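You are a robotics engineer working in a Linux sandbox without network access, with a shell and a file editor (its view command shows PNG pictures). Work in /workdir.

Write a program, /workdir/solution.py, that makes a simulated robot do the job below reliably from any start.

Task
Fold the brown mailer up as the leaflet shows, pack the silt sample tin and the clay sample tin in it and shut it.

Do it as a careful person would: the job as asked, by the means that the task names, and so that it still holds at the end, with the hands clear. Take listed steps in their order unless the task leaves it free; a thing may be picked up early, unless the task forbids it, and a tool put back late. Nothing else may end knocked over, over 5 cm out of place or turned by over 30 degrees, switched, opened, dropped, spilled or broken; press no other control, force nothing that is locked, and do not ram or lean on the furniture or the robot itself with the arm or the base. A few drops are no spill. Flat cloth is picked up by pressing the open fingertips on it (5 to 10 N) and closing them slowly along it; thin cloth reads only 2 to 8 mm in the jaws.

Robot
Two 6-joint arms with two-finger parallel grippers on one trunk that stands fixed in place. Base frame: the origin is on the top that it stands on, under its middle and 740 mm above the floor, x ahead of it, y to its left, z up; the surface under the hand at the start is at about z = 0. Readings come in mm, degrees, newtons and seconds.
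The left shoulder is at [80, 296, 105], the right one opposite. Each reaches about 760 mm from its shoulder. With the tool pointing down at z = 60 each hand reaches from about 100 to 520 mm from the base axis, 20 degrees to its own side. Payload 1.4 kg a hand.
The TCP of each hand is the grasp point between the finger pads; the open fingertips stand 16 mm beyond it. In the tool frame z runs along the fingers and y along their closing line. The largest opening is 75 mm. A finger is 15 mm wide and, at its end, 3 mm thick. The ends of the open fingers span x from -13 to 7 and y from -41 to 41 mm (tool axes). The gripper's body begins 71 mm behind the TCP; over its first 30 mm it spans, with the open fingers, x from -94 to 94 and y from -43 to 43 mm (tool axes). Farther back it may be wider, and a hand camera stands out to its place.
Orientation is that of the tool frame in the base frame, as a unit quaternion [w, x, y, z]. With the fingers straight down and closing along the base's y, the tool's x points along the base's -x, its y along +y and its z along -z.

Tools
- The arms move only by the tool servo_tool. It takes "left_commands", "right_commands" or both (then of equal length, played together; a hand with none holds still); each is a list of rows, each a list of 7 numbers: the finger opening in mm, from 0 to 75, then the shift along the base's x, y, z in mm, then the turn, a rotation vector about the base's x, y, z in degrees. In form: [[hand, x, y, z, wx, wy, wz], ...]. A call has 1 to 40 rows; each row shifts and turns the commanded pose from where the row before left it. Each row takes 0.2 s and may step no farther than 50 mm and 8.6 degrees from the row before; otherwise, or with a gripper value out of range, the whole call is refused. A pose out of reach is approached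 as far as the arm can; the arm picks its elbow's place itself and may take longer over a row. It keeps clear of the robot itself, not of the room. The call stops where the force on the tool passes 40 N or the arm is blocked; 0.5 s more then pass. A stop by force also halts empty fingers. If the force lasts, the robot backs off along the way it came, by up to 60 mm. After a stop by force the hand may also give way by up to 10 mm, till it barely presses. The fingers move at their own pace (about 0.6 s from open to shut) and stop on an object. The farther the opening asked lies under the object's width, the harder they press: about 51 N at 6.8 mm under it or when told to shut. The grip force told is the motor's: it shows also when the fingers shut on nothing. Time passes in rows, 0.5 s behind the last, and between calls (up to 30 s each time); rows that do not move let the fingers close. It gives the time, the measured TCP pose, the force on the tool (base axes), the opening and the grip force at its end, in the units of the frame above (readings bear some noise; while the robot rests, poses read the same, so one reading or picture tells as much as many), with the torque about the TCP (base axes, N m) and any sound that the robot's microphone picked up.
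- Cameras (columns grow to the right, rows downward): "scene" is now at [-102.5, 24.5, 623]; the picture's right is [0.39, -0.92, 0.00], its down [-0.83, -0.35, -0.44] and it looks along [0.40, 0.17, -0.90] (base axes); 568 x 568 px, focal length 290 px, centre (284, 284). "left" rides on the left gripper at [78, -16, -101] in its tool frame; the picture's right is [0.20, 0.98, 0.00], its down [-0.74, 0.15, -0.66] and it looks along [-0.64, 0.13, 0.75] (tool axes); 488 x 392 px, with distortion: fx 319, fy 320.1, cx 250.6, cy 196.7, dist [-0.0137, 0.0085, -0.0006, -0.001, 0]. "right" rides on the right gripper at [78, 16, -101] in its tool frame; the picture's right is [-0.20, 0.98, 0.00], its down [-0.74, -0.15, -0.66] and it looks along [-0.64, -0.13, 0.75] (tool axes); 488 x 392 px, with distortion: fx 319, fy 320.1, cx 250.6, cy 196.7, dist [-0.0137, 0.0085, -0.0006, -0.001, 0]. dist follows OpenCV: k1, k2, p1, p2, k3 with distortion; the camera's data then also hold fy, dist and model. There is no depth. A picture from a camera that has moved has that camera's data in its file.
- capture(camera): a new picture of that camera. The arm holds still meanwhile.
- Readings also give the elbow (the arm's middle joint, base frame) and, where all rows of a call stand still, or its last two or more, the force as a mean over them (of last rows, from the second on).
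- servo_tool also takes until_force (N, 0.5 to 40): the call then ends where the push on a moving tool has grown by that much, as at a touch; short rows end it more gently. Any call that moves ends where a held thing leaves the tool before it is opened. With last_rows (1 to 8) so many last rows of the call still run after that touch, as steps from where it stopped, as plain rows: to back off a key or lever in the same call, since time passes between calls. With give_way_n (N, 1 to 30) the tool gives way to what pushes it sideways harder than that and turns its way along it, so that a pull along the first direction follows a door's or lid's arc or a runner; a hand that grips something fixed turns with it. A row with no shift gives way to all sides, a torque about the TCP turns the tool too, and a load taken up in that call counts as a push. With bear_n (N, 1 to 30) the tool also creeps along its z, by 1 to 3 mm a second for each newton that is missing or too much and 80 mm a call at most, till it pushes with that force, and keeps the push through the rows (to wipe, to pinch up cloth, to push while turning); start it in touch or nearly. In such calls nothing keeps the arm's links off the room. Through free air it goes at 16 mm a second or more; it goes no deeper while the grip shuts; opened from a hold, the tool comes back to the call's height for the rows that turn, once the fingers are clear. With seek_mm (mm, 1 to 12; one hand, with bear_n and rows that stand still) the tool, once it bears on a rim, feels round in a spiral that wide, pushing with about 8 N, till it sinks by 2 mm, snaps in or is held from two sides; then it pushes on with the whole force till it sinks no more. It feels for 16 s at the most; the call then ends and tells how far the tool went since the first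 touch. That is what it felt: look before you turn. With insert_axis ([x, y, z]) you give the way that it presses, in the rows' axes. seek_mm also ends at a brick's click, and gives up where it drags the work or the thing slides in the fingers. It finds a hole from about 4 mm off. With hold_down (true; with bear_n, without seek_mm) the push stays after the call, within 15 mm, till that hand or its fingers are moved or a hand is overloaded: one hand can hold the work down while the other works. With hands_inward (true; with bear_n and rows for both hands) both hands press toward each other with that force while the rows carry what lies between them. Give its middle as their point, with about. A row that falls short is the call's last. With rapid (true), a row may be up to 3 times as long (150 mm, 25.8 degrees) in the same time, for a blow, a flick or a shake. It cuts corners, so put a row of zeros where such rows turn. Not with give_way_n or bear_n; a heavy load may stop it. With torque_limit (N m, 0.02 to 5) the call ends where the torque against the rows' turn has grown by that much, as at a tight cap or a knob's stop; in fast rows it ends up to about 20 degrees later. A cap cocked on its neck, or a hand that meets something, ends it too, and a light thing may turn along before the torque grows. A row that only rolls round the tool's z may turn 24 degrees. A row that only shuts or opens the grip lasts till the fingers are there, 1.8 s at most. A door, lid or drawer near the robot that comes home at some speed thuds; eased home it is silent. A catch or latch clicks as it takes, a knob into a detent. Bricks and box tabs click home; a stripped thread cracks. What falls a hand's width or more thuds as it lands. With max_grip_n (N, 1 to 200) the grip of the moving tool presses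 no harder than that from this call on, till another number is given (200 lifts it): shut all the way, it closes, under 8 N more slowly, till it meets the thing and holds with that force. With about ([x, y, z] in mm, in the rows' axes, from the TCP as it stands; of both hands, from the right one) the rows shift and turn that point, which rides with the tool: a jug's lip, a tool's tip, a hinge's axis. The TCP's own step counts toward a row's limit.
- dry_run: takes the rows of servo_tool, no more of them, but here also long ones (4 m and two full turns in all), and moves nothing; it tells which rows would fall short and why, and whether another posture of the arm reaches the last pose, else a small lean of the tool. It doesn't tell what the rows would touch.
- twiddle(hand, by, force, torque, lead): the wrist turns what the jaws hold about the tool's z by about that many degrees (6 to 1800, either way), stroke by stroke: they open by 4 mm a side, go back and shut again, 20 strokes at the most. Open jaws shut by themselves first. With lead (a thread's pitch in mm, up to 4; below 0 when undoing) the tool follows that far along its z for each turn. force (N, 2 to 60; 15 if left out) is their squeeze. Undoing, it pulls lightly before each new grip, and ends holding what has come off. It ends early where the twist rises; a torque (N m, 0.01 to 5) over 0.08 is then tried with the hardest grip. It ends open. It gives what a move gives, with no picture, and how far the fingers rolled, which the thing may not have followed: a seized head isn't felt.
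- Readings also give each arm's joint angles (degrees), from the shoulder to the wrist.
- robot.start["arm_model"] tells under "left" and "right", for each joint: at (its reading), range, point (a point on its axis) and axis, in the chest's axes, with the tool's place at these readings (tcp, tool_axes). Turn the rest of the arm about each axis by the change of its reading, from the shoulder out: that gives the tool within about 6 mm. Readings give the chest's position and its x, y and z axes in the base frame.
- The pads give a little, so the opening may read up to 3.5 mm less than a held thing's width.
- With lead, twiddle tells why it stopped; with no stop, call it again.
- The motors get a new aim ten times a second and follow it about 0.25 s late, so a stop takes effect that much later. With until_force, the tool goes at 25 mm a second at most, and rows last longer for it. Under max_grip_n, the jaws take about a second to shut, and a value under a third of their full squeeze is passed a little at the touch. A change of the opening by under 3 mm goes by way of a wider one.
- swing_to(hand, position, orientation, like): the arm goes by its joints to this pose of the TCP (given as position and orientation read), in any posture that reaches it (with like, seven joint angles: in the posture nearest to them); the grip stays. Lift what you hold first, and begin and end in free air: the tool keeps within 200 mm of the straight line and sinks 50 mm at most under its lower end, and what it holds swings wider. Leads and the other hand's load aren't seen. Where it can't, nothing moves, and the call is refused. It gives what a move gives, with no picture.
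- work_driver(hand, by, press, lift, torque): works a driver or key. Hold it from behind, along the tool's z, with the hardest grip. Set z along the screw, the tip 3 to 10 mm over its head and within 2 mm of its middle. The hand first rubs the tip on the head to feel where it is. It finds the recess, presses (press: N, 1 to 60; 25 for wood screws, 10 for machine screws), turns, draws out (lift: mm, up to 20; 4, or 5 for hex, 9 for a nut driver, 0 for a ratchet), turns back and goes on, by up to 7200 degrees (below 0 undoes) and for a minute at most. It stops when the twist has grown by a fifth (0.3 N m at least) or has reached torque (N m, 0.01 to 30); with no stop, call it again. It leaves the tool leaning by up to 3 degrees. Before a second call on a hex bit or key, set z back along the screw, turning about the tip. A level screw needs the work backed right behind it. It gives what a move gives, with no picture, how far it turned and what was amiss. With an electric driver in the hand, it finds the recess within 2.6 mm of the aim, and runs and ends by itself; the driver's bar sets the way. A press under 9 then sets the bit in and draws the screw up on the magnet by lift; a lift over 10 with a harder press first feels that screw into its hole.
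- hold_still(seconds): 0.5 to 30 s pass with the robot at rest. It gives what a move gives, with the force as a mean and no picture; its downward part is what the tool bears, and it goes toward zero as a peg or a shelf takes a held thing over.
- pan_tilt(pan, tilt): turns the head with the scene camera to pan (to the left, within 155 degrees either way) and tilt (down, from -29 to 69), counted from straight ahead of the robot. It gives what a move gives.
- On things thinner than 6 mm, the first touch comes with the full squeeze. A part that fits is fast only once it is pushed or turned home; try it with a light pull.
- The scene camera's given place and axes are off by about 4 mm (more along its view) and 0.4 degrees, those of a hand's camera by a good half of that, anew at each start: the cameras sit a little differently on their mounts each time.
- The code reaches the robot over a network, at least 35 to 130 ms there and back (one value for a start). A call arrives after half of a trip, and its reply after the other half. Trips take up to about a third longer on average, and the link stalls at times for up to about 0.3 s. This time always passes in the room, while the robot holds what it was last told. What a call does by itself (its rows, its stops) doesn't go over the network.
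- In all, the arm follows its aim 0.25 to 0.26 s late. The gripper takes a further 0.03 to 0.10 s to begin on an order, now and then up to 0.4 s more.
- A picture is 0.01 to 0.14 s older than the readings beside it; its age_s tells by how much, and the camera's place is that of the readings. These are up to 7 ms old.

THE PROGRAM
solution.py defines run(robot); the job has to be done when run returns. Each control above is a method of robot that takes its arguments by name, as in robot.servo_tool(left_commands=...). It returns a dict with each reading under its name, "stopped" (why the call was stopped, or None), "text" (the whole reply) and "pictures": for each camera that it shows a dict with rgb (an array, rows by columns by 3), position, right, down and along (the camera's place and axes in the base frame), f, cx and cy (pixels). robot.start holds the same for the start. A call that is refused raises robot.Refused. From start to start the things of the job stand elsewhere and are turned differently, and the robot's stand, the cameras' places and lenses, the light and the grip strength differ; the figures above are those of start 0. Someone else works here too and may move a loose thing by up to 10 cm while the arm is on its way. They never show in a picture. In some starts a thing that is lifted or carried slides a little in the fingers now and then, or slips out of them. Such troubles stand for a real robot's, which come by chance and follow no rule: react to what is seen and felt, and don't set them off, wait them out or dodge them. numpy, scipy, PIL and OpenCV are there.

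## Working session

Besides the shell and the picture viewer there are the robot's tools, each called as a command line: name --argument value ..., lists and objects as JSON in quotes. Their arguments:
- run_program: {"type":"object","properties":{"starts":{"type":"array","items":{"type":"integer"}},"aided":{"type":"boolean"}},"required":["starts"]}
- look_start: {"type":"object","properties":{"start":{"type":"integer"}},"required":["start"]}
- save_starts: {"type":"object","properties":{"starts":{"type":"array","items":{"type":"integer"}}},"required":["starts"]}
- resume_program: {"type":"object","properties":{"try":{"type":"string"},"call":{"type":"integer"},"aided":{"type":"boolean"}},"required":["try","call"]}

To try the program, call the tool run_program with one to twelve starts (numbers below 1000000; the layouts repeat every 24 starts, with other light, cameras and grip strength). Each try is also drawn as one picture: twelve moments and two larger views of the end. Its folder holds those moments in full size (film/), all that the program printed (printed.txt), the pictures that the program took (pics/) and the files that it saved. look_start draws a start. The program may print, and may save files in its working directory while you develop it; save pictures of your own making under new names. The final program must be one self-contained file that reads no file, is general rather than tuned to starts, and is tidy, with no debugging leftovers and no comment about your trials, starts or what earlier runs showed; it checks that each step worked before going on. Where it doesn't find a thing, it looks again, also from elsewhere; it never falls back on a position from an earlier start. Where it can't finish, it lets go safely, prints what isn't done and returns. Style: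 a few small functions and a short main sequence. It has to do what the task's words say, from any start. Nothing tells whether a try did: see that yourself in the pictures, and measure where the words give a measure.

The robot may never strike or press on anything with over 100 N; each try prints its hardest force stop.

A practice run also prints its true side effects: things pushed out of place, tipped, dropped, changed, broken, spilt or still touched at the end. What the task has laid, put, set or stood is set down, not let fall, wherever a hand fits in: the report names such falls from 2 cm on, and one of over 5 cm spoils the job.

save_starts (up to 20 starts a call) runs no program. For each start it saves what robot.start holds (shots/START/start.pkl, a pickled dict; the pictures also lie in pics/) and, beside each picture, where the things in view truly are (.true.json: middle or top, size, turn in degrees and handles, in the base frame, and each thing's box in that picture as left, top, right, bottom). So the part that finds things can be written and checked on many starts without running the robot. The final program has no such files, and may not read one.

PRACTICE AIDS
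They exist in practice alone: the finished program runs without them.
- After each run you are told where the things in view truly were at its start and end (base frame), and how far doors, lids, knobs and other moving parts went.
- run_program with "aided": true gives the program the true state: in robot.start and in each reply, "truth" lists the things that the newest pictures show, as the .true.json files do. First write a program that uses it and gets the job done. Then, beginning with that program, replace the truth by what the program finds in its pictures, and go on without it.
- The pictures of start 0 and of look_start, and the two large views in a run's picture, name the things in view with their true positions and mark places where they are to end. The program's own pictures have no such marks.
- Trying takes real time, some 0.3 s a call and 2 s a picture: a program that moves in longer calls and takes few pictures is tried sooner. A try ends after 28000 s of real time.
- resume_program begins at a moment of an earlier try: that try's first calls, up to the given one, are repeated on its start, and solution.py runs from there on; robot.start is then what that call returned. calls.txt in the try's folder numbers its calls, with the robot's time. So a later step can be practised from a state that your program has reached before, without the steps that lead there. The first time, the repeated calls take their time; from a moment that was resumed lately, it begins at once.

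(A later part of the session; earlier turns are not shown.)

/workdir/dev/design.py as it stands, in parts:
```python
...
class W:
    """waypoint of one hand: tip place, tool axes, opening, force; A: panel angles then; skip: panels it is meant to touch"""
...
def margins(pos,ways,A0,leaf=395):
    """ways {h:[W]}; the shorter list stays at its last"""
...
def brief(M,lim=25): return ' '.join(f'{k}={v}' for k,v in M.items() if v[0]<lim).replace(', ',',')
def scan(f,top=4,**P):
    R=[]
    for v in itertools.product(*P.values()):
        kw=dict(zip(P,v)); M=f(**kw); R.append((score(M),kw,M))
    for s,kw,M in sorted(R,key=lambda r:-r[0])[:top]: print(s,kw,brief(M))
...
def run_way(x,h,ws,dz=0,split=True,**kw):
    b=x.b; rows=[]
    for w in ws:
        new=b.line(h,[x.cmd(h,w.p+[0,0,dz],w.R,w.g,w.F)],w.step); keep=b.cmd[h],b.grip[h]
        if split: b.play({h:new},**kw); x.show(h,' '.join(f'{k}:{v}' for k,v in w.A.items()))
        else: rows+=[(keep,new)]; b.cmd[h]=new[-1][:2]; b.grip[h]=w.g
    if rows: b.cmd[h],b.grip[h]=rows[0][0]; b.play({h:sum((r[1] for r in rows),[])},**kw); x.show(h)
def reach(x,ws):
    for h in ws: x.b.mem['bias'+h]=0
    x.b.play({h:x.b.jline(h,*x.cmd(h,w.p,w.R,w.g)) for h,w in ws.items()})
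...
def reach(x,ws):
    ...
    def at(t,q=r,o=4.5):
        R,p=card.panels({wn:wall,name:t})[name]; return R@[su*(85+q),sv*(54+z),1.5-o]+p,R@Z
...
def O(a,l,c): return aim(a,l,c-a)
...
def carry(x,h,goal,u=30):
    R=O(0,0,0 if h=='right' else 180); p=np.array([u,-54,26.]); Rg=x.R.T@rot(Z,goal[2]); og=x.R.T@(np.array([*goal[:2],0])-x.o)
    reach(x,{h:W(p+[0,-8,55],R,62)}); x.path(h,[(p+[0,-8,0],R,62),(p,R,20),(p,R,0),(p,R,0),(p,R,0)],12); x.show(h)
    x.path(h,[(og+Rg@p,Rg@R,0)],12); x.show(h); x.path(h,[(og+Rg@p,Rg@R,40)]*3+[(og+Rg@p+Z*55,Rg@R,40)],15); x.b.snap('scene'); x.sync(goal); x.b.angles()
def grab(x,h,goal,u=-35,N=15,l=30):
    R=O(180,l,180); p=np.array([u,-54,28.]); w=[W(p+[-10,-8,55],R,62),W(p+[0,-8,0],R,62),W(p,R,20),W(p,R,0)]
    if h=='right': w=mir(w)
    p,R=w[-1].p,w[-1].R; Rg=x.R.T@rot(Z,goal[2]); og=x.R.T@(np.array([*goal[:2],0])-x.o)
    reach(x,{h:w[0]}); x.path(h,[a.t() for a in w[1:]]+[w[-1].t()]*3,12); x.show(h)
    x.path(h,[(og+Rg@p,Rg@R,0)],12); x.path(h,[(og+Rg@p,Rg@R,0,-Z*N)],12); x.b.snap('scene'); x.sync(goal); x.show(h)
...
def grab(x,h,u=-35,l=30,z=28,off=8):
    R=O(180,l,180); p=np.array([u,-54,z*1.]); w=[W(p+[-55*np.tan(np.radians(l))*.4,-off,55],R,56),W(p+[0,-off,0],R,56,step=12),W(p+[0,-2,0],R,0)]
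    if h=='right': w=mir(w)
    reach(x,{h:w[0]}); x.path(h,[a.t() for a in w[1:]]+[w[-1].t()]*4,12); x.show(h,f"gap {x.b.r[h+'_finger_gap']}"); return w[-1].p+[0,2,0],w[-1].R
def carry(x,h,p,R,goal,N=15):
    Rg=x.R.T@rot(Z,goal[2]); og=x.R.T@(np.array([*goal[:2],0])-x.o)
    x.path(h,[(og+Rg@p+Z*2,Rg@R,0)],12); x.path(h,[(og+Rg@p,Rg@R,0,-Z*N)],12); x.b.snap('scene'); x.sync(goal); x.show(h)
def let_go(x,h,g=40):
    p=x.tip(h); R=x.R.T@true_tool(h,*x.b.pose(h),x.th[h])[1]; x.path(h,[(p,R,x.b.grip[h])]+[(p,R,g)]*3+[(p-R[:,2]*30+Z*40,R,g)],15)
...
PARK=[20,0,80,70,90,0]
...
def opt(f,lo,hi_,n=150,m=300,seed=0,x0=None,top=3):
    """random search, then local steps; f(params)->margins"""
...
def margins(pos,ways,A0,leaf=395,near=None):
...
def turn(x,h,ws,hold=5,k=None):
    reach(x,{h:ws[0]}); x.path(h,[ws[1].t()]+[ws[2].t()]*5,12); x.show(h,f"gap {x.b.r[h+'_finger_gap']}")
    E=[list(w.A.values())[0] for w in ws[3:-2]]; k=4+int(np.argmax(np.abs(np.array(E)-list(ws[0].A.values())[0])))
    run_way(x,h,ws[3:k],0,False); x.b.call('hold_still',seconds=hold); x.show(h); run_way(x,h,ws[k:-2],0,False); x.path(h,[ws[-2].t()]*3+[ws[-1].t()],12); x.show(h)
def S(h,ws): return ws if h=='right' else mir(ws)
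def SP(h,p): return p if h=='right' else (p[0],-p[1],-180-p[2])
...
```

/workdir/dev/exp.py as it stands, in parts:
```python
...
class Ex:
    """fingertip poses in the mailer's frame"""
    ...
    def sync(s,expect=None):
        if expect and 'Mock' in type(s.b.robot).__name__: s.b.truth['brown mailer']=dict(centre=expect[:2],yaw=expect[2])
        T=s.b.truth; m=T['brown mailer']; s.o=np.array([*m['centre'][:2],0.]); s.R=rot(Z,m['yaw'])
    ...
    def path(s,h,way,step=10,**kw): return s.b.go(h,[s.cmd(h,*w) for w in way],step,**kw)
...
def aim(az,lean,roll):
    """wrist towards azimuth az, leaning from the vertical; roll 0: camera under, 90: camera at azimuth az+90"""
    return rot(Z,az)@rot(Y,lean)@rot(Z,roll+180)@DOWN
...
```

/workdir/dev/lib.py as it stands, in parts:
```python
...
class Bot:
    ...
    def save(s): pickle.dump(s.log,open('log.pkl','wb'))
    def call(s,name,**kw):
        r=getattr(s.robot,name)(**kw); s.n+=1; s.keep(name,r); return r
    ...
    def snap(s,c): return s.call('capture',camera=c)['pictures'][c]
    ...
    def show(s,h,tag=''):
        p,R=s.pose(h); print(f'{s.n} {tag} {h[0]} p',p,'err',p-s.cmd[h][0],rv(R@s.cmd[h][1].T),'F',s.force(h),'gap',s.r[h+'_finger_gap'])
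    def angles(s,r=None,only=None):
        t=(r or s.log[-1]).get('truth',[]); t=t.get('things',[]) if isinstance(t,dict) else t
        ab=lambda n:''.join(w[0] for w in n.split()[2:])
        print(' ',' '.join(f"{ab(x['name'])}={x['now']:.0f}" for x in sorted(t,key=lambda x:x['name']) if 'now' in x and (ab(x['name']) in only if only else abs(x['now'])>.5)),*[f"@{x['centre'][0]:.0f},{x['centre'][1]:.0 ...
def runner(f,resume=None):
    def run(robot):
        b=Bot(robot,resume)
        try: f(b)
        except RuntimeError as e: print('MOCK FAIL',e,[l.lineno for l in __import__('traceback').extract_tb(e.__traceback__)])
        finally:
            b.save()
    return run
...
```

```bash
cd /workdir; ls runs/068_start18 runs/068_start18/pics | tail -30; tail -12 runs/068_start18/printed.txt; ls start0 start0/pics; cat dev/mont.py
```

```text
printed.txt
solution.py

runs/068_start18/pics:
333_right.json
333_right.png
339_scene.json
339_scene.png
344_scene.json
344_scene.png
351_left.json
351_left.png
359_left.json
359_left.png
366_scene.json
366_scene.png
376_scene.json
376_scene.png
381_scene.json
381_scene.png
385_scene.json
385_scene.png
390_scene.json
390_scene.png
394_scene.json
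394_scene.png
410_scene.json
410_scene.png
414_scene.json
414_scene.png
341  l [-105.5   -5.7   79. ] F [ 1.5  1.4 -3.2]  bw=88 fw=91 lbe=98 lfe=91 liw=4 llw=-3 low=86 lwt=5 @217,4,2 -117 t0
342  l [-84.   -2.3  54.2] F [-0.4 -1.5 -2.4]  bw=88 fw=91 lbe=98 lfe=92 liw=10 llw=-3 low=90 lwt=92 @217,4,2 -117 t0
343  l [-72.5   4.1  14.1] F [-1.4  1.2 -2.8]  bw=88 fw=91 lbe=91 lfe=92 liw=49 llw=-3 low=89 lwt=98 @217,4,2 -117 t0
   ! 346 ['stopped in row 3 (left hand): the held thing left the tool; the commanded pose is now the measured one']
   ! 348 ['stopped in row 3 (left hand): the held thing left the tool; the commanded pose is now the measured one']
349 9.2 l [-88.1  -3.2  19.1] F [ 1.5 -1.2  3.7]  bw=88 fw=91 lbe=90 lfe=90 liw=110 llw=-3 low=90 lwt=70 @216,11,4 -116 t1
   ! 350 ['heard: click, click', 'stopped in row 7 (left hand): the held thing left the tool; the commanded pose is now the measured one']
351 9.4 l [-85.8   0.4  12.1] F [ 0.5  3.8 -7.4]  bw=88 fw=91 lbe=90 lfe=90 liw=100 llw=-3 low=90 lwt=80 @216,6,2 -117 t0
352  l [-86.7   0.3  13.6] F [ 0.7 -0.7  1.5]  bw=88 fw=91 lbe=90 lfe=90 liw=100 llw=-3 low=90 lwt=80 @216,7,2 -117 t0
353  l [-85.4   0.6  15.2] F [ 0.5  1.7 -3.5]  bw=88 fw=91 lbe=90 lfe=90 liw=99 llw=-3 low=90 lwt=80 @216,7,2 -117 t0
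  bw=88 fw=91 lbe=90 lfe=90 liw=99 llw=-3 low=90 lwt=80 rbe=90 rfe=90 riw=98 row=90 rwt=81 @216,7,2 -116 t0
  lbe=90 lfe=90 liw=99 llw=-3 low=90 lwt=80 rbe=90 rlw=-6 rwt=81 tf=14 @216,7,2 -116 t0
start0:
pics

start0/pics:
000_left.json
000_left.png
000_right.json
000_right.png
000_scene.json
000_scene.png
import sys,glob
from PIL import Image,ImageDraw
def mont(files,out='/tmp/m.png',cols=3,scale=1.0,flip=True,crop=None):
    ims=[]
    for f in files:
        im=Image.open(f).convert('RGB')
        if flip and ('left' in f or 'right' in f): im=im.rotate(180)
        elif crop: im=im.crop(crop)
        im=im.resize((int(im.width*scale),int(im.height*scale)),Image.LANCZOS); ImageDraw.Draw(im).text((3,3),f.split('/')[-1],fill=(255,0,0)); ims.append(im)
    w=max(i.width for i in ims);h=max(i.height for i in ims); cols=min(cols,len(ims))
    M=Image.new('RGB',(w*cols,h*((len(ims)+cols-1)//cols)))
    for k,im in enumerate(ims): M.paste(im,(w*(k%cols),h*(k//cols)))
    M.save(out)
def last(): return sorted(glob.glob('/workdir/runs/*'),key=lambda s:int(s.split('/')[-1].split('_')[0]))[-1]
if __name__=='__main__':
    import argparse
    a=argparse.ArgumentParser(); a.add_argument('-r',default=None); a.add_argument('-c',type=int,default=3); a.add_argument('-s',type=float,default=1); a.add_argument('-p',default='*'); a.add_argument('-i',default=None); a.add_argument('-k',default=None); a.add_argument('-o',default='/tmp/m.png')
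    a=a.parse_args(); d=glob.glob(f'/workdir/runs/{a.r}_*')[0] if a.r else last()
    fs=[f for f in sorted(glob.glob(f'{d}/pics/{a.p}.png')) if '/000_' not in f]
    if a.i: fs=eval(f'fs[{a.i}]') if ':' in a.i else [fs[int(k)] for k in a.i.split(',')]
    print(d,len(fs)); mont(fs,a.o,a.c,a.s,crop=eval(a.k) if a.k else None)
```

```bash
cd /workdir; ls runs/068_start18; tail -3 runs/068_start18/calls.txt | cut -c1-200; python3 -c "
import pickle
L=pickle.load(open('runs/068_start18/log.pkl','rb')); e=L[-1]; print(e['n'],e['name'],e['state']['left_position']); 
for k,t in e['known'].items(): print(k,{a:b for a,b in t.items() if a not in('box','name')})
" | cut -c1-420; python3 -c "
from PIL import Image
im=Image.open('/workdir/runs/068_start18/pics/414_scene.png'); im.resize((1000,1000),Image.LANCZOS).save('/tmp/m.png')"
```

```text
calls.txt
film
film.png
log.pkl
pics
printed.txt
solution.py
357 793.6 s servo_tool
358 797.0 s servo_tool
359 797.0 s capture
359 capture [372.3, 184.9, 242.7]
brown mailer {'centre': [216.0, 7.0, 2.0], 'size': [176.0, 108.0, 3.0], 'yaw': -116.0, 'tilt': 0, 'foot_top_z': [0.0, 3.0]}
silt sample tin {'centre': [273.0, 283.0, 12.0], 'size': [47.0, 47.0, 23.0], 'yaw': -64.0, 'tilt': 0, 'foot_top_z': [0.0, 23.0]}
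inside {'top': [220.0, 5.0, 3.0], 'size': [132.0, 81.0], 'yaw': -116.0}
clay sample tin {'centre': [334.0, -424.0, 12.0], 'size': [47.0, 47.0, 23.0], 'yaw': -17.0, 'tilt': 0, 'foot_top_z': [0.0, 23.0]}
tuck flap {'centre': [265.0, -17.0, 185.0], 'handles': [[262.0, -16.0, 200.0]], 'moves': 'turns', 'axis': [-0.45, -0.9, 0.0], 'pivot': [269.0, -19.0, 161.0], 'now': 13.8, 'shut_open': [90.0, 0.0]}
left lid wing {'centre': [312.0, 68.0, 110.0], 'handles': [[321.0, 83.0, 121.0]], 'moves': 'turns', 'axis': [0.03, -0.01, 1.0], 'pivot': [302.0, 50.0, 107.0], 'now': -3.0, 'shut_open': [90.0, 0.0]}
right inner wall {'centre': [180.0, -66.0, 31.0], 'handles': [[180.0, -65.0, 11.0]], 'moves': 'turns', 'axis': [-0.9, 0.45, 0.0], 'pivot': [179.0, -66.0, 58.0], 'now': 98.2, 'shut_open': [90.0, 0.0]}
lid {'centre': [268.0, -19.0, 109.0], 'moves': 'turns', 'axis': [-0.45, -0.9, 0.0], 'pivot': [266.0, -18.0, 56.0], 'now': 0.4, 'shut_open': [90.0, 0.0]}
right wall top {'centre': [178.0, -69.0, 57.0], 'moves': 'turns', 'axis': [-0.9, 0.45, 0.0], 'pivot': [176.0, -72.0, 57.0], 'now': 81.0, 'shut_open': [90.0, 0.0]}
mailer leaflet {'centre': [522.0, 22.0, 133.0], 'size': [420.0, 193.0, 265.0], 'yaw': -93.0, 'tilt': 0, 'foot_top_z': [0.0, 265.0]}
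right back ear {'centre': [206.0, -83.0, 29.0], 'handles': [[189.0, -75.0, 25.0]], 'moves': 'turns', 'axis': [-0.03, 0.02, -1.0], 'pivot': [227.0, -94.0, 30.0], 'now': 89.5, 'shut_open': [90.0, 0.0]}
right outer wall {'centre': [177.0, -72.0, 29.0], 'moves': 'turns', 'axis': [-0.9, 0.45, 0.0], 'pivot': [177.0, -72.0, 2.0], 'now': 89.5, 'shut_open': [90.0, 0.0]}
left back ear {'centre': [282.0, 69.0, 29.0], 'handles': [[266.0, 78.0, 25.0]], 'moves': 'turns', 'axis': [0.03, -0.02, 1.0], 'pivot': [303.0, 58.0, 30.0], 'now': 89.5, 'shut_open': [90.0, 0.0]}
right lid wing {'centre': [226.0, -106.0, 110.0], 'handles': [[220.0, -123.0, 121.0]], 'moves': 'turns', 'axis': [-0.03, 0.01, -1.0], 'pivot': [233.0, -88.0, 107.0], 'now': -6.1, 'shut_open': [90.0, 0.0]}
back wall {'centre': [265.0, -18.0, 29.0], 'moves': 'turns', 'axis': [-0.45, -0.9, 0.0], 'pivot': [264.0, -17.0, 2.0], 'now': 87.8, 'shut_open': [90.0, 0.0]}
right front ear {'centre': [151.0, -56.0, 27.0], 'handles': [[168.0, -64.0, 23.0]], 'moves': 'turns', 'axis': [0.02, -0.01, 1.0], 'pivot': [130.0, -45.0, 30.0], 'now': 89.5, 'shut_open': [90.0, 0.0]}
front wall {'centre': [168.0, 31.0, 29.0], 'moves': 'turns', 'axis': [0.45, 0.9, 0.0], 'pivot': [168.0, 31.0, 2.0], 'now': 91.3, 'shut_open': [90.0, 0.0]}
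left outer wall {'centre': [255.0, 86.0, 29.0], 'moves': 'turns', 'axis': [0.9, -0.45, 0.0], 'pivot': [255.0, 86.0, 2.0], 'now': 89.6, 'shut_open': [90.0, 0.0]}
left wall top {'centre': [254.0, 83.0, 57.0], 'moves': 'turns', 'axis': [0.9, -0.45, 0.0], 'pivot': [256.0, 86.0, 57.0], 'now': 80.4, 'shut_open': [90.0, 0.0]}
left front ear {'centre': [227.0, 96.0, 27.0], 'handles': [[244.0, 88.0, 23.0]], 'moves': 'turns', 'axis': [-0.02, 0.01, -1.0], 'pivot': [206.0, 107.0, 30.0], 'now': 89.5, 'shut_open': [90.0, 0.0]}
left inner wall {'centre': [252.0, 80.0, 31.0], 'handles': [[252.0, 79.0, 11.0]], 'moves': 'turns', 'axis': [0.9, -0.45, 0.0], 'pivot': [253.0, 80.0, 58.0], 'now': 98.8, 'shut_open': [90.0, 0.0]}
```

View /tmp/m.png

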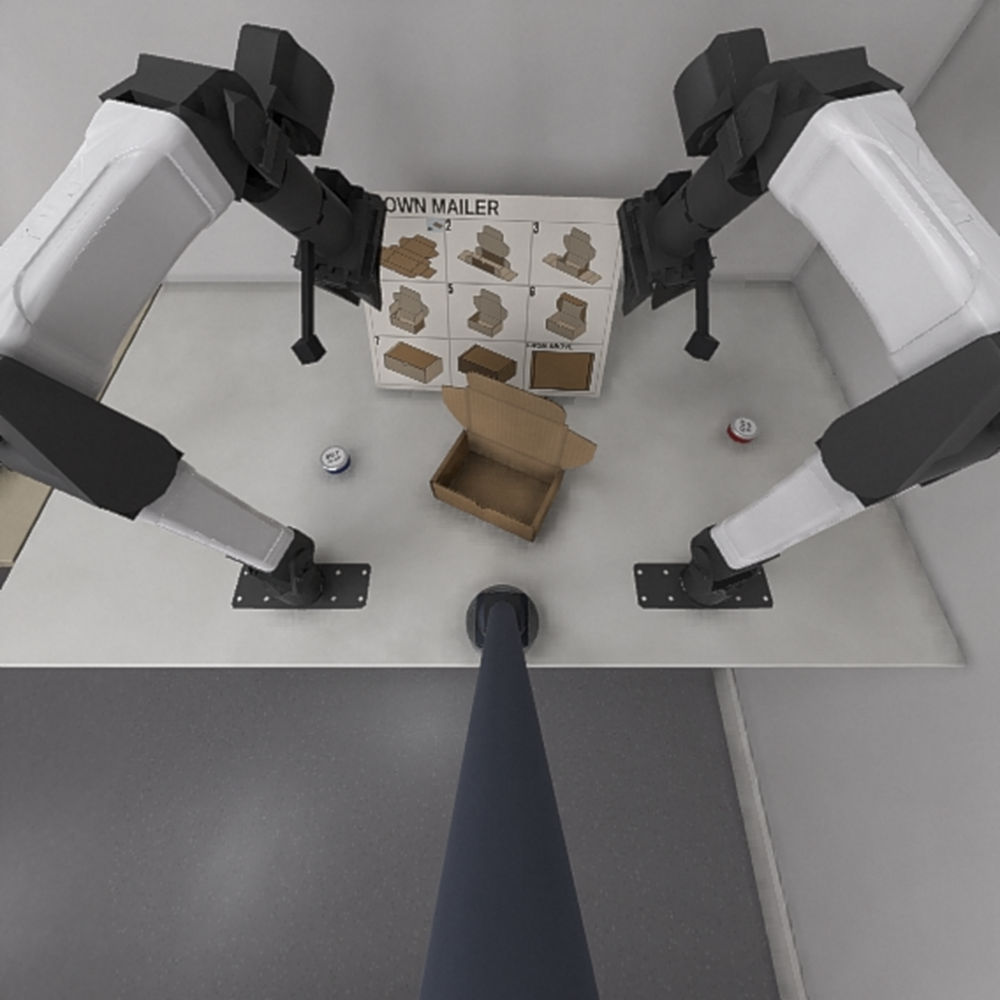

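```bash
cd /workdir; cat >> dev/design.py <<'E'
TRAY=dict(fw=90,bw=89,l=0,tf=0,**{s+k:v for s in 'lr' for k,v in dict(fe=90,be=90,ow=90,wt=81,iw=99,lw=0).items()})
def holder(u=-40,l=30): return W([u,-54,28],O(180,l,180),0,skip=('fw','lfe','liw','lwt','b'))
def wingfork(l=60,z=108,az=0,roll=180,g=70,gs=22):
    R=aim(az,l,roll); k=('rlw','l'); y=R[:,1]*np.sign(R[1,1])
    F=lambda u,v,gg=g:np.array([u,v,z])+y*(gg/2+1.5)
    w=[W(F(150,85)+Z*15,R,g,A={'rlw':0}),W(F(108,70),R,g,step=12)]
    w+=[W(F(77+34*np.cos(np.radians(e))+3*np.sin(np.radians(e)),54-34*np.sin(np.radians(e))+4*np.cos(np.radians(e))),R,g,[-2*np.sin(np.radians(e)),-2*np.cos(np.radians(e)),0],{'rlw':e},k) for e in (0,25,50,75,100,125)]
    m=lambda u,gg:np.array([u,57-gg/2,z])
    return w+[W(m(46,45),R,45,[-1,0,0],{'rlw':140},k),W(m(44,gs),R,gs,None,{'rlw':155},k),W(m(44,50),R,50,None,{'rlw':130},k),W(m(120,60)+Z*20,R,60,None,{'rlw':95},k,12)]
def flaproll(l=90,roll=0,az=0,end=120,q=24,u=54,t0=0):
    R0=aim(0,l,roll); at=lambda t,du=0:(np.array([u+du,54,161])+rot(X,t)@[0,0,q],rot(X,t)@R0); k=('tf',)
    w=[W(at(t0)[0]-at(t0)[1][:,2]*60,at(t0)[1],44,A={'tf':t0}),W(*at(t0),44,step=12),W(*at(t0),0,skip=k)]
    w+=[W(*at(t),0,A={'tf':t},skip=k) for t in np.linspace(t0,end,6)[1:]]; e=end*.6
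    return w+[W(*at(e),0,A={'tf':e},skip=k),W(*at(e),24,skip=k),W(at(e)[0]-at(e)[1][:,2]*60,at(e)[1],24,step=12)]
E
cat > /tmp/a.py <<'E'
import sys; sys.path.insert(0,'/workdir/dev')
from design import *
scan(lambda l,roll,yaw,x0,y0:margins((x0,y0,yaw),{'right':wingfork(l,roll=roll),'left':[holder()]},TRAY),top=6,l=(45,60,75),roll=(180,),yaw=(-116,-100,-90,-75),x0=(170,215),y0=(7,50))
scan(lambda l,roll,yaw,x0,y0:margins((x0,y0,yaw),{'right':flaproll(l,roll=roll),'left':[holder()]},TRAY),top=6,l=(60,75,90),roll=(0,180),yaw=(-116,-100,-90,-75),x0=(170,215),y0=(7,50))
E
time python3 /tmp/a.py
```

```text
3 {'l': 45, 'roll': 180, 'yaw': -75, 'x0': 170, 'y0': 7} jr=(5,10,5) cr=(7,1,'rlw',[6,-44,-16]) leaf=(3,0) cl=(21,11,'low',[6,0,-34])
-7.5 {'l': 45, 'roll': 180, 'yaw': -75, 'x0': 170, 'y0': 50} jr=(-5,10,5) cr=(7,1,'rlw',[6,-44,-16]) leaf=(7,0) cl=(21,11,'low',[6,0,-34]) sl=(10,11)
-15.0 {'l': 45, 'roll': 180, 'yaw': -90, 'x0': 215, 'y0': 7} jr=(-10,10,5) cr=(7,1,'rlw',[6,-44,-16]) cl=(21,11,'low',[6,0,-34])
-16 {'l': 60, 'roll': 180, 'yaw': -75, 'x0': 170, 'y0': 50} jr=(-9,10,5) cr=(9,1,'rlw',[6,-42,-10]) leaf=(-16,0) cl=(21,11,'low',[6,0,-34]) sl=(10,11)
-19 {'l': 60, 'roll': 180, 'yaw': -75, 'x0': 170, 'y0': 7} jr=(6,10,5) cr=(9,1,'rlw',[6,-42,-10]) leaf=(-19,0) cl=(21,11,'low',[6,0,-34])
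-21.0 {'l': 60, 'roll': 180, 'yaw': -90, 'x0': 215, 'y0': 7} jr=(-14,10,5) cr=(9,1,'rlw',[6,-42,-10]) leaf=(16,0) cl=(21,11,'low',[6,0,-34])
-3.0 {'l': 90, 'roll': 0, 'yaw': -90, 'x0': 215, 'y0': 50} jr=(-2,7,5) cr=(6,7,'rlw',[6,22,-52]) arm=(24,4,'left','tf') cl=(18,6,'tf',[-86,43,-85]) sr=(-1,10)
-3.0 {'l': 90, 'roll': 0, 'yaw': -75, 'x0': 170, 'y0': 50} jr=(-2,7,5) cr=(6,7,'rlw',[6,22,-52]) cl=(18,6,'tf',[-86,43,-85]) sr=(14,7) sl=(10,10)
-3.0 {'l': 90, 'roll': 0, 'yaw': -75, 'x0': 215, 'y0': 50} jr=(-2,7,5) cr=(6,7,'rlw',[6,22,-52]) cl=(18,6,'tf',[-86,43,-85]) sl=(24,10)
-13.5 {'l': 75, 'roll': 180, 'yaw': -75, 'x0': 215, 'y0': 50} jr=(-9,2,5) cr=(1,9,'rlw',[-48,-30,-40]) leaf=(23,0) cl=(18,6,'tf',[-86,43,-85]) sl=(24,10)
-22 {'l': 90, 'roll': 0, 'yaw': -90, 'x0': 215, 'y0': 7} jr=(-2,7,2) cr=(6,7,'rlw',[6,22,-52]) cl=(18,6,'tf',[-86,43,-85]) sr=(-22,7)
-26 {'l': 90, 'roll': 0, 'yaw': -100, 'x0': 215, 'y0': 50} jr=(-3,7,2) cr=(6,7,'rlw',[6,22,-52]) arm=(11,4,'left','tf') cl=(18,6,'tf',[-86,43,-85]) sr=(-26,7)
real	0m20.014s
user	0m19.870s
sys	0m0.053s
```

```bash
cd /workdir; cat > /tmp/a.py <<'E'
import sys; sys.path.insert(0,'/workdir/dev')
from design import *
if sys.argv[1]=='w':
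  for roll in (0,180):
    print('wing',roll); opt(lambda l,az,z,x0,y0,yaw:margins((x0,y0,yaw),{'right':wingfork(l,z,az,roll=roll)[1:],'left':[holder()]},TRAY),[20,-10,100,160,-40,-130],[95,10,120,260,80,-50],60,90,top=2)
else:
  for roll in (0,180):
    print('flap',roll); opt(lambda l,u,x0,y0,yaw:margins((x0,y0,yaw),{'right':flaproll(l,roll=roll,u=u,end=125),'left':[holder()]},TRAY),[0,20,160,-60,-130],[100,56,280,80,-40],70,90,top=2)
E
export OMP_NUM_THREADS=1; time (python3 /tmp/a.py w > /tmp/w.txt & python3 /tmp/a.py f; wait; cat /tmp/w.txt)
```

```text
flap 0
-8 [89, 53, 205, 41, -76] jr=(-5,7,5) cr=(4,7,'rlw',[6,22,-52]) cl=(18,6,'tf',[-77,43,-85]) sl=(23,0)
-6 [87, 43, 268, 66, -77] jr=(-2,7,5) cr=(-1,7,'rlw',[7,34,-62]) leaf=(3,10) cl=(18,6,'tf',[-77,43,-85])
flap 180
-17 [68, 23, 272, 69, -77] jr=(-11,7,3) cr=(-1,7,'rlw',[-38,-20,-46]) leaf=(9,0) cl=(18,6,'tf',[-77,43,-85])
-17 [73, 53, 232, 73, -73] jr=(-11,7,3) cr=(2,9,'rlw',[-48,-30,-40]) leaf=(6,0) cl=(18,6,'tf',[-77,43,-85]) sl=(13,0)
wing 0
19 [81, -2, 105, 219, 45, -91] jr=(17,10,2) cr=(10,0,'rlw',[-27,42,-10]) cl=(21,10,'low',[6,0,-34])
17 [79, 5, 101, 247, -3, -106] jr=(13,9,2) cr=(10,9,'tf',[-44,-25,-34]) cl=(21,10,'low',[6,0,-34])
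wing 180
17 [51, 9, 112, 211, -31, -92] jr=(15,9,5) cr=(10,0,'rlw',[6,-42,-10]) leaf=(24,0) cl=(21,10,'low',[6,0,-34])
3 [33, 10, 114, 214, 57, -81] jr=(5,9,5) cr=(3,9,'tf',[6,25,-40]) leaf=(9,0) cl=(21,10,'low',[6,0,-34]) sl=(16,10)
real	0m45.297s
user	1m24.979s
sys	0m0.162s
```

```bash
cd /workdir; cat >> dev/design.py <<'E'
def flaproll(l=90,roll=0,end=108,back=10,q=24,u=54,t0=0):
    R0=aim(0,l,roll); k=('tf',)
    def at(t):
        bk=back*t/end; return np.array([u,54,56.4])+rot(X,-bk)@[0,0,104.7]+rot(X,t)@[0,0,q],rot(X,t)@R0
    A=lambda t:{'tf':t*(1+back/end),'l':-back*t/end}
    w=[W(at(t0)[0]-at(t0)[1][:,2]*60,at(t0)[1],44,A=A(t0)),W(*at(t0),44,step=12),W(*at(t0),0,skip=k)]
    w+=[W(*at(t),0,A=A(t),skip=k) for t in np.linspace(t0,end,6)[1:]]; e=end*.6
    return w+[W(*at(e),0,A=A(e),skip=k),W(*at(e),24,skip=k),W(at(e)[0]-at(e)[1][:,2]*60,at(e)[1],24,step=12)]
def pack(x,h,c,u):
    T=lambda p:x.R.T@(np.array(p,float)-x.o); s=SIDE[h]; az=np.degrees(np.arctan2(300*s-c[1],60-c[0])); R=x.R.T@O(0,0,az); R2=O(0,0,90+90*s)
    reach(x,{h:W(T([*c,60]),R,75)}); x.path(h,[(T([*c,7]),R,75)]+[(T([*c,7]),R,0)]*4+[(T([*c,100]),R,0)],15); x.show(h,str(x.b.r[h+'_finger_gap']))
    reach(x,{h:W([u,-2,85],R2,0)}); x.path(h,[([u,-2,20],R2,0)],15); x.path(h,[([u,-2,9],R2,0)],4); x.show(h); x.path(h,[([u,-2,9],R2,56)]*3+[([u,-2,90],R2,56)],15); reach(x,{h:PARK})
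def wing(x,h):
    ws=S(h,wingfork(80,104,0,0)); reach(x,{h:ws[0]}); run_way(x,h,ws[1:2]); run_way(x,h,ws[2:-3]); x.path(h,[ws[-3].t()]*4); x.show(h,str(x.b.r[h+'_finger_gap'])); x.b.call('hold_still',seconds=10); x.show(h); x.path(h,[ws[-2].t()]*3+[ws[-1].t()],12); x.show(h)
E
cat > solution.py <<'E'
import sys; sys.path.insert(0,'/workdir/dev')
from design import *
def main(b):
    x=Ex(b); x.only=['bw','l','tf','rlw','llw']
    pack(x,'left',b.truth['silt sample tin']['centre'][:2],-30); b.snap('scene'); x.sync(); pack(x,'right',b.truth['clay sample tin']['centre'][:2],30); b.snap('scene'); x.sync()
    print([b.truth[n]['centre'] for n in ('silt sample tin','clay sample tin')])
    h='right'; p,R=grab(x,'left',-40,30); carry(x,'left',p,R,(220,45,-82),12)
    turn(x,h,flaproll(),10); wing(x,h); reach(x,{h:PARK}); let_go(x,'left'); reach(x,{'left':PARK}); b.snap('scene'); x.sync()
    h='left'; p,R=grab(x,'right',-40,30); carry(x,'right',p,R,SP(h,(220,45,-82)),12); wing(x,h); reach(x,{h:PARK}); let_go(x,'right'); reach(x,{'right':PARK}); b.snap('scene'); x.sync(); b.angles()
run=runner(main,('068_start18',359))
E
python3 dev/mock.py 068_start18 359
```

```text
 
mock time 119 calls 423
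```

resume_program --try "068_start18" --call 359 --aided true

```text
start 18: the program ran to its end; ended at 964 s after 64 calls; force stops 0; side effects: none; picture: runs/069_start18/film.png
truly, at the start (base frame, mm): brown mailer middle [149.0, 2.0, 2.0], turned -61.0 degrees; silt sample tin middle [273.0, 283.0, 12.0], turned -64.0 degrees; brown mailer inside top [152.0, 4.0, 3.0], turned -61.0 degrees; clay sample tin middle [274.0, -199.0, 12.0], turned -17.0 degrees; brown mailer tuck flap middle [357.0, 117.0, 2.0], turned to -0.0 degrees (shut 90.0, open 0.0); brown mailer left lid wing middle [244.0, 165.0, 2.0], turned to 0.0 degrees (shut 90.0, open 0.0); brown mailer right inner wall middle [234.0, -153.0, 2.0], turned to 0.0 degrees (shut 90.0, open 0.0); brown mailer lid middle [290.0, 80.0, 2.0], turned to -0.0 degrees (shut 90.0, open 0.0); brown mailer right wall top middle [220.0, -126.0, 2.0], turned to 0.0 degrees (shut 90.0, open 0.0); mailer leaflet middle [522.0, 22.0, 133.0], turned -93.0 degrees; brown mailer right back ear middle [271.0, -54.0, 2.0], turned to 0.0 degrees (shut 90.0, open 0.0); brown mailer right outer wall middle [205.0, -99.0, 2.0], turned to -0.0 degrees (shut 90.0, open 0.0); brown mailer left back ear middle [167.0, 136.0, 2.0], turned to 0.0 degrees (shut 90.0, open 0.0); brown mailer right lid wing middle [338.0, -5.0, 2.0], turned to 0.0 degrees (shut 90.0, open 0.0); brown mailer back wall middle [220.0, 42.0, 2.0], turned to -0.0 degrees (shut 90.0, open 0.0); brown mailer right front ear middle [131.0, -131.0, 2.0], turned to -0.0 degrees (shut 90.0, open 0.0)
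truly, at the end (base frame, mm): brown mailer middle [224.0, -45.0, 2.0], turned -99.0 degrees; silt sample tin middle [232.0, -22.0, 15.0], turned -159.0 degrees; brown mailer inside top [228.0, -46.0, 3.0], turned -99.0 degrees; clay sample tin middle [216.0, -79.0, 15.0], turned 88.0 degrees; brown mailer right lid wing middle [245.0, -136.0, 110.0], turned to 63.5 degrees (shut 90.0, open 0.0); brown mailer tuck flap middle [254.0, -50.0, 170.0], turned to 66.5 degrees (shut 90.0, open 0.0); brown mailer lid middle [277.0, -54.0, 109.0], turned to 1.1 degrees (shut 90.0, open 0.0); brown mailer left lid wing middle [272.0, 33.0, 110.0], turned to 67.7 degrees (shut 90.0, open 0.0); brown mailer right wall top middle [210.0, -129.0, 57.0], turned to 81.1 degrees (shut 90.0, open 0.0); brown mailer right back ear middle [240.0, -134.0, 28.0], turned to 89.5 degrees (shut 90.0, open 0.0); brown mailer back wall middle [277.0, -54.0, 29.0], turned to 89.7 degrees (shut 90.0, open 0.0); brown mailer right inner wall middle [211.0, -125.0, 31.0], turned to 98.1 degrees (shut 90.0, open 0.0); mailer leaflet middle [522.0, 22.0, 133.0], turned -93.0 degrees; brown mailer left wall top middle [237.0, 39.0, 57.0], turned to 80.5 degrees (shut 90.0, open 0.0); brown mailer left outer wall middle [238.0, 42.0, 29.0], turned to 89.6 degrees (shut 90.0, open 0.0); brown mailer left inner wall middle [237.0, 35.0, 31.0], turned to 98.6 degrees (shut 90.0, open 0.0)
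truly, parts that move: brown mailer tuck flap turns from 90 (shut) to 0 (open) degrees: -0 at the start, -0 to 113.2 on the way, 66.5 at the end; brown mailer left lid wing turns from 90 (shut) to 0 (open) degrees: 0 at the start, -3.2 to 126.2 on the way, 67.7 at the end; brown mailer right inner wall turns from 90 (shut) to 0 (open) degrees: 0 at the start, 0 to 98.3 on the way, 98.1 at the end; brown mailer lid turns from 90 (shut) to 0 (open) degrees: -0 at the start, -10.2 to 9.1 on the way, 1.1 at the end; brown mailer right wall top turns from 90 (shut) to 0 (open) degrees: 0 at the start, 0 to 81.1 on the way, 81.1 at the end; brown mailer right back ear turns from 90 (shut) to 0 (open) degrees: 0 at the start, 0 to 89.7 on the way, 89.5 at the end; brown mailer right outer wall turns from 90 (shut) to 0 (open) degrees: -0 at the start, -0 to 89.6 on the way, 89.6 at the end; brown mailer left back ear turns from 90 (shut) to 0 (open) degrees: 0 at the start, 0 to 0 on the way, 0 at the end
F [-0.4  1.3  2.4]  bw=85 l=-1 rlw=-6 tf=113 @217,48,2 -81 t0
385  r [ 53.8  40.8 172.7] F [-2.6  1.6 -1.6]  bw=85 l=2 rlw=-6 tf=69 @217,48,2 -81 t0
386  r [113.8  43.4 171.9] F [-4.3  0.9 -1.1]  bw=85 l=1 rlw=-6 tf=67 @217,47,2 -81 t0
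388  r [109.2 107.5 104.7] F [1.  0.4 1.6]  bw=85 l=2 rlw=-0 tf=67 @217,47,2 -81 t0
389 rlw:0 r [111.2  93.4 105.1] F [-1.1 -0.9  0.1]  bw=85 l=4 rlw=13 tf=67 @217,47,2 -81 t0
390 rlw:25 r [109.4  78.9 104.1] F [-0.6 -1.4  0.2]  bw=88 l=5 rlw=25 tf=67 @217,47,2 -81 t0
391 rlw:50 r [101.6  67.2 104.5] F [-0.6 -1.4  1. ]  bw=88 l=6 rlw=46 tf=67 @217,47,2 -82 t0
392 rlw:75 r [ 89.4  59.8 104.7] F [-2.9 -0.8 -0.3]  bw=88 l=5 rlw=71 tf=67 @217,47,2 -82 t0
393 rlw:100 r [ 74.1  58.2 104.8] F [-1.2 -0.7  0.4]  bw=88 l=4 rlw=99 tf=67 @217,47,2 -81 t0
394 rlw:125 r [ 59.6  61.2 105.7] F [-0.5  0.1 -0.7]  bw=88 l=1 rlw=122 tf=67 @217,47,2 -81 t0
395 rlw:140 r [ 45.9  36.9 103.8] F [ 0.3 -1.4  0.8]  bw=87 l=3 rlw=109 tf=67 @217,47,2 -81 t0
396 43.6 r [ 43.3  45.1 103.9] F [-1.3 -0.4 -0.7]  bw=87 l=2 rlw=111 tf=67 @219,49,2 -79 t0
397  r [ 43.1  45.3 104. ] F [-0.8 -0.5 -0.5]  bw=87 l=2 rlw=111 tf=67 @219,49,2 -79 t0
398  r [120.2  27.1 125.2] F [-3.3  0.2 -0.8]  bw=88 l=1 rlw=64 tf=67 @218,47,2 -81 t0
404 gap 2.3 r [ 39.9 -57.9  29.5] F [-1.9  0.4 -4.5]  bw=88 l=1 rlw=64 @212,47,2 -81 t0
407  r [ 41.4 -52.8  28.5] F [ -2.1   0.5 -16. ]  bw=88 l=1 rlw=64 @216,-44,2 -97 t0
409  l [-106.7  104.8  105. ] F [-0.2 -0.5 -1.1]  bw=88 llw=-3 l=1 rlw=64 @216,-44,2 -97 t0
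410 llw:0 l [-108.6   91.7  104.8] F [-0.3 -1.3 -0.5]  bw=88 llw=6 rlw=64 @216,-44,2 -97 t0
411 llw:25 l [-107.9   79.1  105.5] F [ 2.4 -1.7 -0.8]  bw=88 llw=19 rlw=64 @216,-44,2 -97 t0
412 llw:50 l [-101.3   67.4  104.7] F [ 1.8 -0.9 -0.3]  bw=88 llw=39 rlw=64 @216,-44,2 -97 t0
413 llw:75 l [-88.6  63.2 105.4] F [-0.8 -1.4  2. ]  llw=51 l=9 rlw=64 @216,-44,2 -97 t0
414 llw:100 l [-74.6  60.  104.9] F [ 2.2 -0.5  0.3]  llw=99 l=7 rlw=64 @216,-45,2 -97 t0
415 llw:125 l [-59.9  60.6 105.5] F [ 1.9  1.1 -0.3]  llw=126 l=-0 tf=66 @216,-45,2 -97 t0
416 llw:140 l [-45.1  32.5 103.4] F [-2.7  0.7  1.3]  llw=112 l=-1 tf=66 @216,-45,2 -97 t0
417 42.8 l [-43.6  42.7 103.3] F [0.3 1.  1.1]  llw=115 l=-2 tf=66 @220,-45,2 -100 t0
418  l [-43.5  43.  103.3] F [-0.1  1.2  1.7]  llw=115 l=-2 tf=66 @220,-45,2 -100 t0
419  l [-119.1   28.1  122.5] F [ 2.5 -1.3 -1.2]  bw=90 llw=68 rlw=64 @220,-45,2 -100 t0
  bw=90 llw=68 low=90 lwt=80 l=1 rbe=90 riw=98 rlw=64 row=90 rwt=81 tf=66 @224,-45,2 -99 t0
```

```bash
cd /workdir; cat >> dev/design.py <<'E'
def wingfork(l=80,z=104,g=50,gs=12,r=31):
    R=aim(0,l,0); k=('rlw','l'); sn=lambda e:np.sin(np.radians(e)); cs=lambda e:np.cos(np.radians(e))
    F=lambda u,v,gg=g:np.array([u,v+gg/2+1.5,z]); P=lambda e:(77+r*cs(e)+3*sn(e),54-r*sn(e)+3.5*cs(e))
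    w=[W(F(150,80)+Z*15,R,g,A={'rlw':0}),W(F(106,68),R,g,step=12)]
    w+=[W(F(*P(e),gg),R,gg,[-2*sn(e),-1.5*cs(e),0],{'rlw':e},k) for e,gg in ((0,g),(25,g),(50,g),(75,g),(100,g),(120,42),(135,33))]
    m=lambda u,gg:np.array([u,56-gg/2,z])
    return w+[W(m(51,24),R,24,[-1,0,0],{'rlw':145},k),W(m(49,gs),R,gs,None,{'rlw':160},k),W(m(70,36),R,36,None,{'rlw':110},k),W(m(125,44)+Z*15,R,44,None,{'rlw':95},k,12)]
def wing(x,h):
    ws=S(h,wingfork()); reach(x,{h:ws[0]}); run_way(x,h,ws[1:7],0,False); run_way(x,h,ws[7:-3]); x.path(h,[ws[-3].t()]*4); x.show(h,str(x.b.r[h+'_finger_gap'])); x.b.call('hold_still',seconds=10); x.show(h); x.path(h,[ws[-2].t(),ws[-1].t()],6); x.show(h)
def vz(a): return np.array([0,np.sin(np.radians(a)),-np.cos(np.radians(a))])
def ridge(l): return np.array([0,54,56.4])-104.7*vz(l)
def shutway(c=0,u=0,tf=135,dF=26):
    k=('l','tf'); R=lambda f:rot(X,f)@O(0,0,c)
    def fork(l,t,f,g=None,F=None):
        a=l+t-180; P=ridge(l)+dF*vz(a)+1.5*vz(a-90)+X*u; y=vz(f+90); n=vz(l+90); g=g or (1.5-(P-ridge(l))@n)/(y@n)
        return W(P+y*g/2,R(f),g,F,{'l':l,'tf':t},k)
    def top(l,f,g,N,dB=24,dz=0): return W(ridge(l)+dB*vz(l)+1.5*vz(l+90)+X*u-vz(f+90)*g/2+Z*dz,R(f),g,-N*vz(l+90),{'l':l,'tf':max(90,180-l)},k)
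    w=[W([u,54,215],R(0),50,A={'l':0,'tf':66}),fork(0,66,0,50),fork(8,90,0,45,-Z*3),fork(15,112,0,36,-Z*4)]
    w+=[fork(l,t,f,None,-Z*2.5) for l,t,f in ((22,tf-5,0),(35,tf,10),(50,tf,25),(62,tf,35),(73,tf,42))]
    return w+[top(73,38,45,2),top(76,28,60,2),top(83,20,60,3),top(90,15,60,8),top(90,15,60,0,dz=8),top(90,15,60,0,dz=70)]
def shut(x,h,**kw):
    ws=S(h,shutway(**kw)); reach(x,{h:ws[0]})
    for w in ws[1:-2]: x.path(h,[w.t()]*2,6); x.show(h,f"{w.A} g{w.g:.0f} {x.b.r[h+'_finger_gap']}")
    x.b.call('hold_still',seconds=10); run_way(x,h,ws[-2:]); x.b.call('hold_still',seconds=5); x.show(h)
E
cat > /tmp/a.py <<'E'
import sys; sys.path.insert(0,'/workdir/dev')
from design import *
A=dict(TRAY,rlw=96,llw=96)
scan(lambda c,yaw,x0,y0:margins((x0,y0,yaw),{'right':shutway(c)},A),top=8,c=(0,180),yaw=(-116,-99,-82,-60),x0=(180,220),y0=(-45,0,45))
print([round(w.g) for w in shutway()]); print(brief(margins((220,-45,-98),{'right':shutway(0)},A)),brief(margins((220,45,-82),{'right':shutway(0)},A)), brief(margins((220,45,-82),{'right':wingfork(),'left':[holder()]},TRAY)))
E
python3 /tmp/a.py
```

```text
-22.5 {'c': 0, 'yaw': -116, 'x0': 180, 'y0': -45} jr=(-15,0,3) cr=(20,8,'fw',[-27,19,-10])
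-24.0 {'c': 180, 'yaw': -60, 'x0': 220, 'y0': -45} jr=(-16,0,3) cr=(20,8,'fw',[-27,-19,-10])
-25.5 {'c': 0, 'yaw': -99, 'x0': 180, 'y0': -45} jr=(-17,0,3) cr=(20,8,'fw',[-27,19,-10]) sr=(22,9)
-27.0 {'c': 0, 'yaw': -82, 'x0': 180, 'y0': -45} jr=(-18,0,3) cr=(20,8,'fw',[-27,19,-10]) sr=(6,9)
-27.0 {'c': 0, 'yaw': -60, 'x0': 180, 'y0': -45} jr=(-18,0,3) cr=(20,8,'fw',[-27,19,-10]) sr=(8,9)
-28.5 {'c': 0, 'yaw': -116, 'x0': 220, 'y0': -45} jr=(-19,0,3) cr=(20,8,'fw',[-27,19,-10])
-31.5 {'c': 0, 'yaw': -99, 'x0': 220, 'y0': -45} jr=(-21,0,3) cr=(20,8,'fw',[-27,19,-10])
-31.5 {'c': 180, 'yaw': -60, 'x0': 180, 'y0': -45} jr=(-21,9,5) cr=(20,8,'fw',[-27,-19,-10])
[50, 50, 45, 36, 24, 23, 23, 24, 24, 45, 60, 60, 60, 60, 60]
jr=(-21,0,3) cr=(20,8,'fw',[-27,19,-10]) jr=(-40,0,3) cr=(20,8,'fw',[-27,19,-10]) jr=(8,0,4) cr=(7,1,'rlw',[-27,32,-10]) leaf=(-5,0) cl=(21,12,'low',[6,0,-34])
```

```bash
cd /workdir; cat >> dev/design.py <<'E'
def shutway(s0=35,s1=8,u=0,tf=135,dF=26):
    k=('l','tf'); R=lambda f,l=0:rot(X,f)@aim(0,np.interp(l,[20,73],[s0,s1]),0)
    def fork(l,t,f,g=None,F=None):
        a=l+t-180; P=ridge(l)+dF*vz(a)+1.5*vz(a-90)+X*u; y=vz(f+90); n=vz(l+90); g=g or (1.5-(P-ridge(l))@n)/(y@n)
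        return W(P+y*g/2,R(f,l),g,F,{'l':l,'tf':t},k)
    def top(l,f,g,N,dB=24,dz=0): return W(ridge(l)+dB*vz(l)+1.5*vz(l+90)+X*u-vz(f+90)*g/2+Z*dz,R(f,l),g,-N*vz(l+90),{'l':l,'tf':max(90,180-l)},k)
    w=[W([u+10,54,205],R(0),50,A={'l':0,'tf':66}),fork(0,66,0,50),fork(8,90,0,45,-Z*3),fork(15,112,0,36,-Z*4)]
    w+=[fork(l,t,f,None,-Z*2.5) for l,t,f in ((22,tf-5,0),(35,tf,10),(50,tf,25),(62,tf,35),(73,tf,42))]
    return w+[top(73,38,45,2),top(76,28,60,2),top(83,20,60,3),top(90,15,60,8),top(90,15,60,0,dz=8),top(90,15,60,0,dz=70)]
E
cat > /tmp/a.py <<'E'
import sys; sys.path.insert(0,'/workdir/dev')
from design import *
A=dict(TRAY,rlw=96,llw=96)
scan(lambda s0,yaw,x0,y0:margins((x0,y0,yaw),{'right':shutway(s0)},A),top=8,s0=(30,45),yaw=(-116,-99,-82),x0=(180,220),y0=(-45,0,45))
print(brief(margins((220,-45,-98),{'right':shutway(40)},A)))
E
python3 /tmp/a.py
cat > solution.py <<'E'
import sys; sys.path.insert(0,'/workdir/dev')
from design import *
def main(b):
    x=Ex(b); x.only=['l','tf','rlw','llw']
    pack(x,'left',b.truth['silt sample tin']['centre'][:2],-30); b.snap('scene'); x.sync(); pack(x,'right',b.truth['clay sample tin']['centre'][:2],30); b.snap('scene'); x.sync()
    h='right'; p,R=grab(x,'left',-40,30); carry(x,'left',p,R,(220,45,-84),12)
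    turn(x,h,flaproll(),10); wing(x,h); reach(x,{h:PARK}); let_go(x,'left'); reach(x,{'left':PARK}); b.snap('scene'); x.sync()
    h='left'; p,R=grab(x,'right',-40,30); carry(x,'right',p,R,SP(h,(220,45,-84)),12); wing(x,h); reach(x,{h:PARK}); let_go(x,'right'); reach(x,{'right':PARK}); b.snap('scene'); x.sync(); b.angles()
    shut(x,'right',s0=40); reach(x,{'right':PARK}); b.snap('scene'); b.angles()
run=runner(main,('068_start18',359))
E
python3 dev/mock.py 068_start18 359
```

```text
36.0 {'s0': 45, 'yaw': -82, 'x0': 220, 'y0': 0} jr=(24,14,3) cr=(19,8,'fw',[6,19,-10])
33.0 {'s0': 45, 'yaw': -82, 'x0': 220, 'y0': 45} jr=(22,14,3) cr=(19,8,'fw',[6,19,-10])
31.5 {'s0': 45, 'yaw': -82, 'x0': 220, 'y0': -45} jr=(21,0,3) cr=(19,8,'fw',[6,19,-10])
30.0 {'s0': 45, 'yaw': -99, 'x0': 220, 'y0': -45} jr=(20,14,3) cr=(19,8,'fw',[6,19,-10])
27.0 {'s0': 30, 'yaw': -99, 'x0': 220, 'y0': 0} jr=(18,14,3) cr=(19,8,'fw',[6,19,-10])
27.0 {'s0': 45, 'yaw': -99, 'x0': 220, 'y0': 0} jr=(18,14,3) cr=(19,8,'fw',[6,19,-10])
25.5 {'s0': 30, 'yaw': -99, 'x0': 180, 'y0': 0} jr=(17,14,3) cr=(19,8,'fw',[6,19,-10])
25.5 {'s0': 30, 'yaw': -99, 'x0': 220, 'y0': -45} jr=(17,0,3) cr=(19,8,'fw',[6,19,-10])
jr=(20,14,3) cr=(19,8,'fw',[6,19,-10])
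 
mock time 141 calls 434
```

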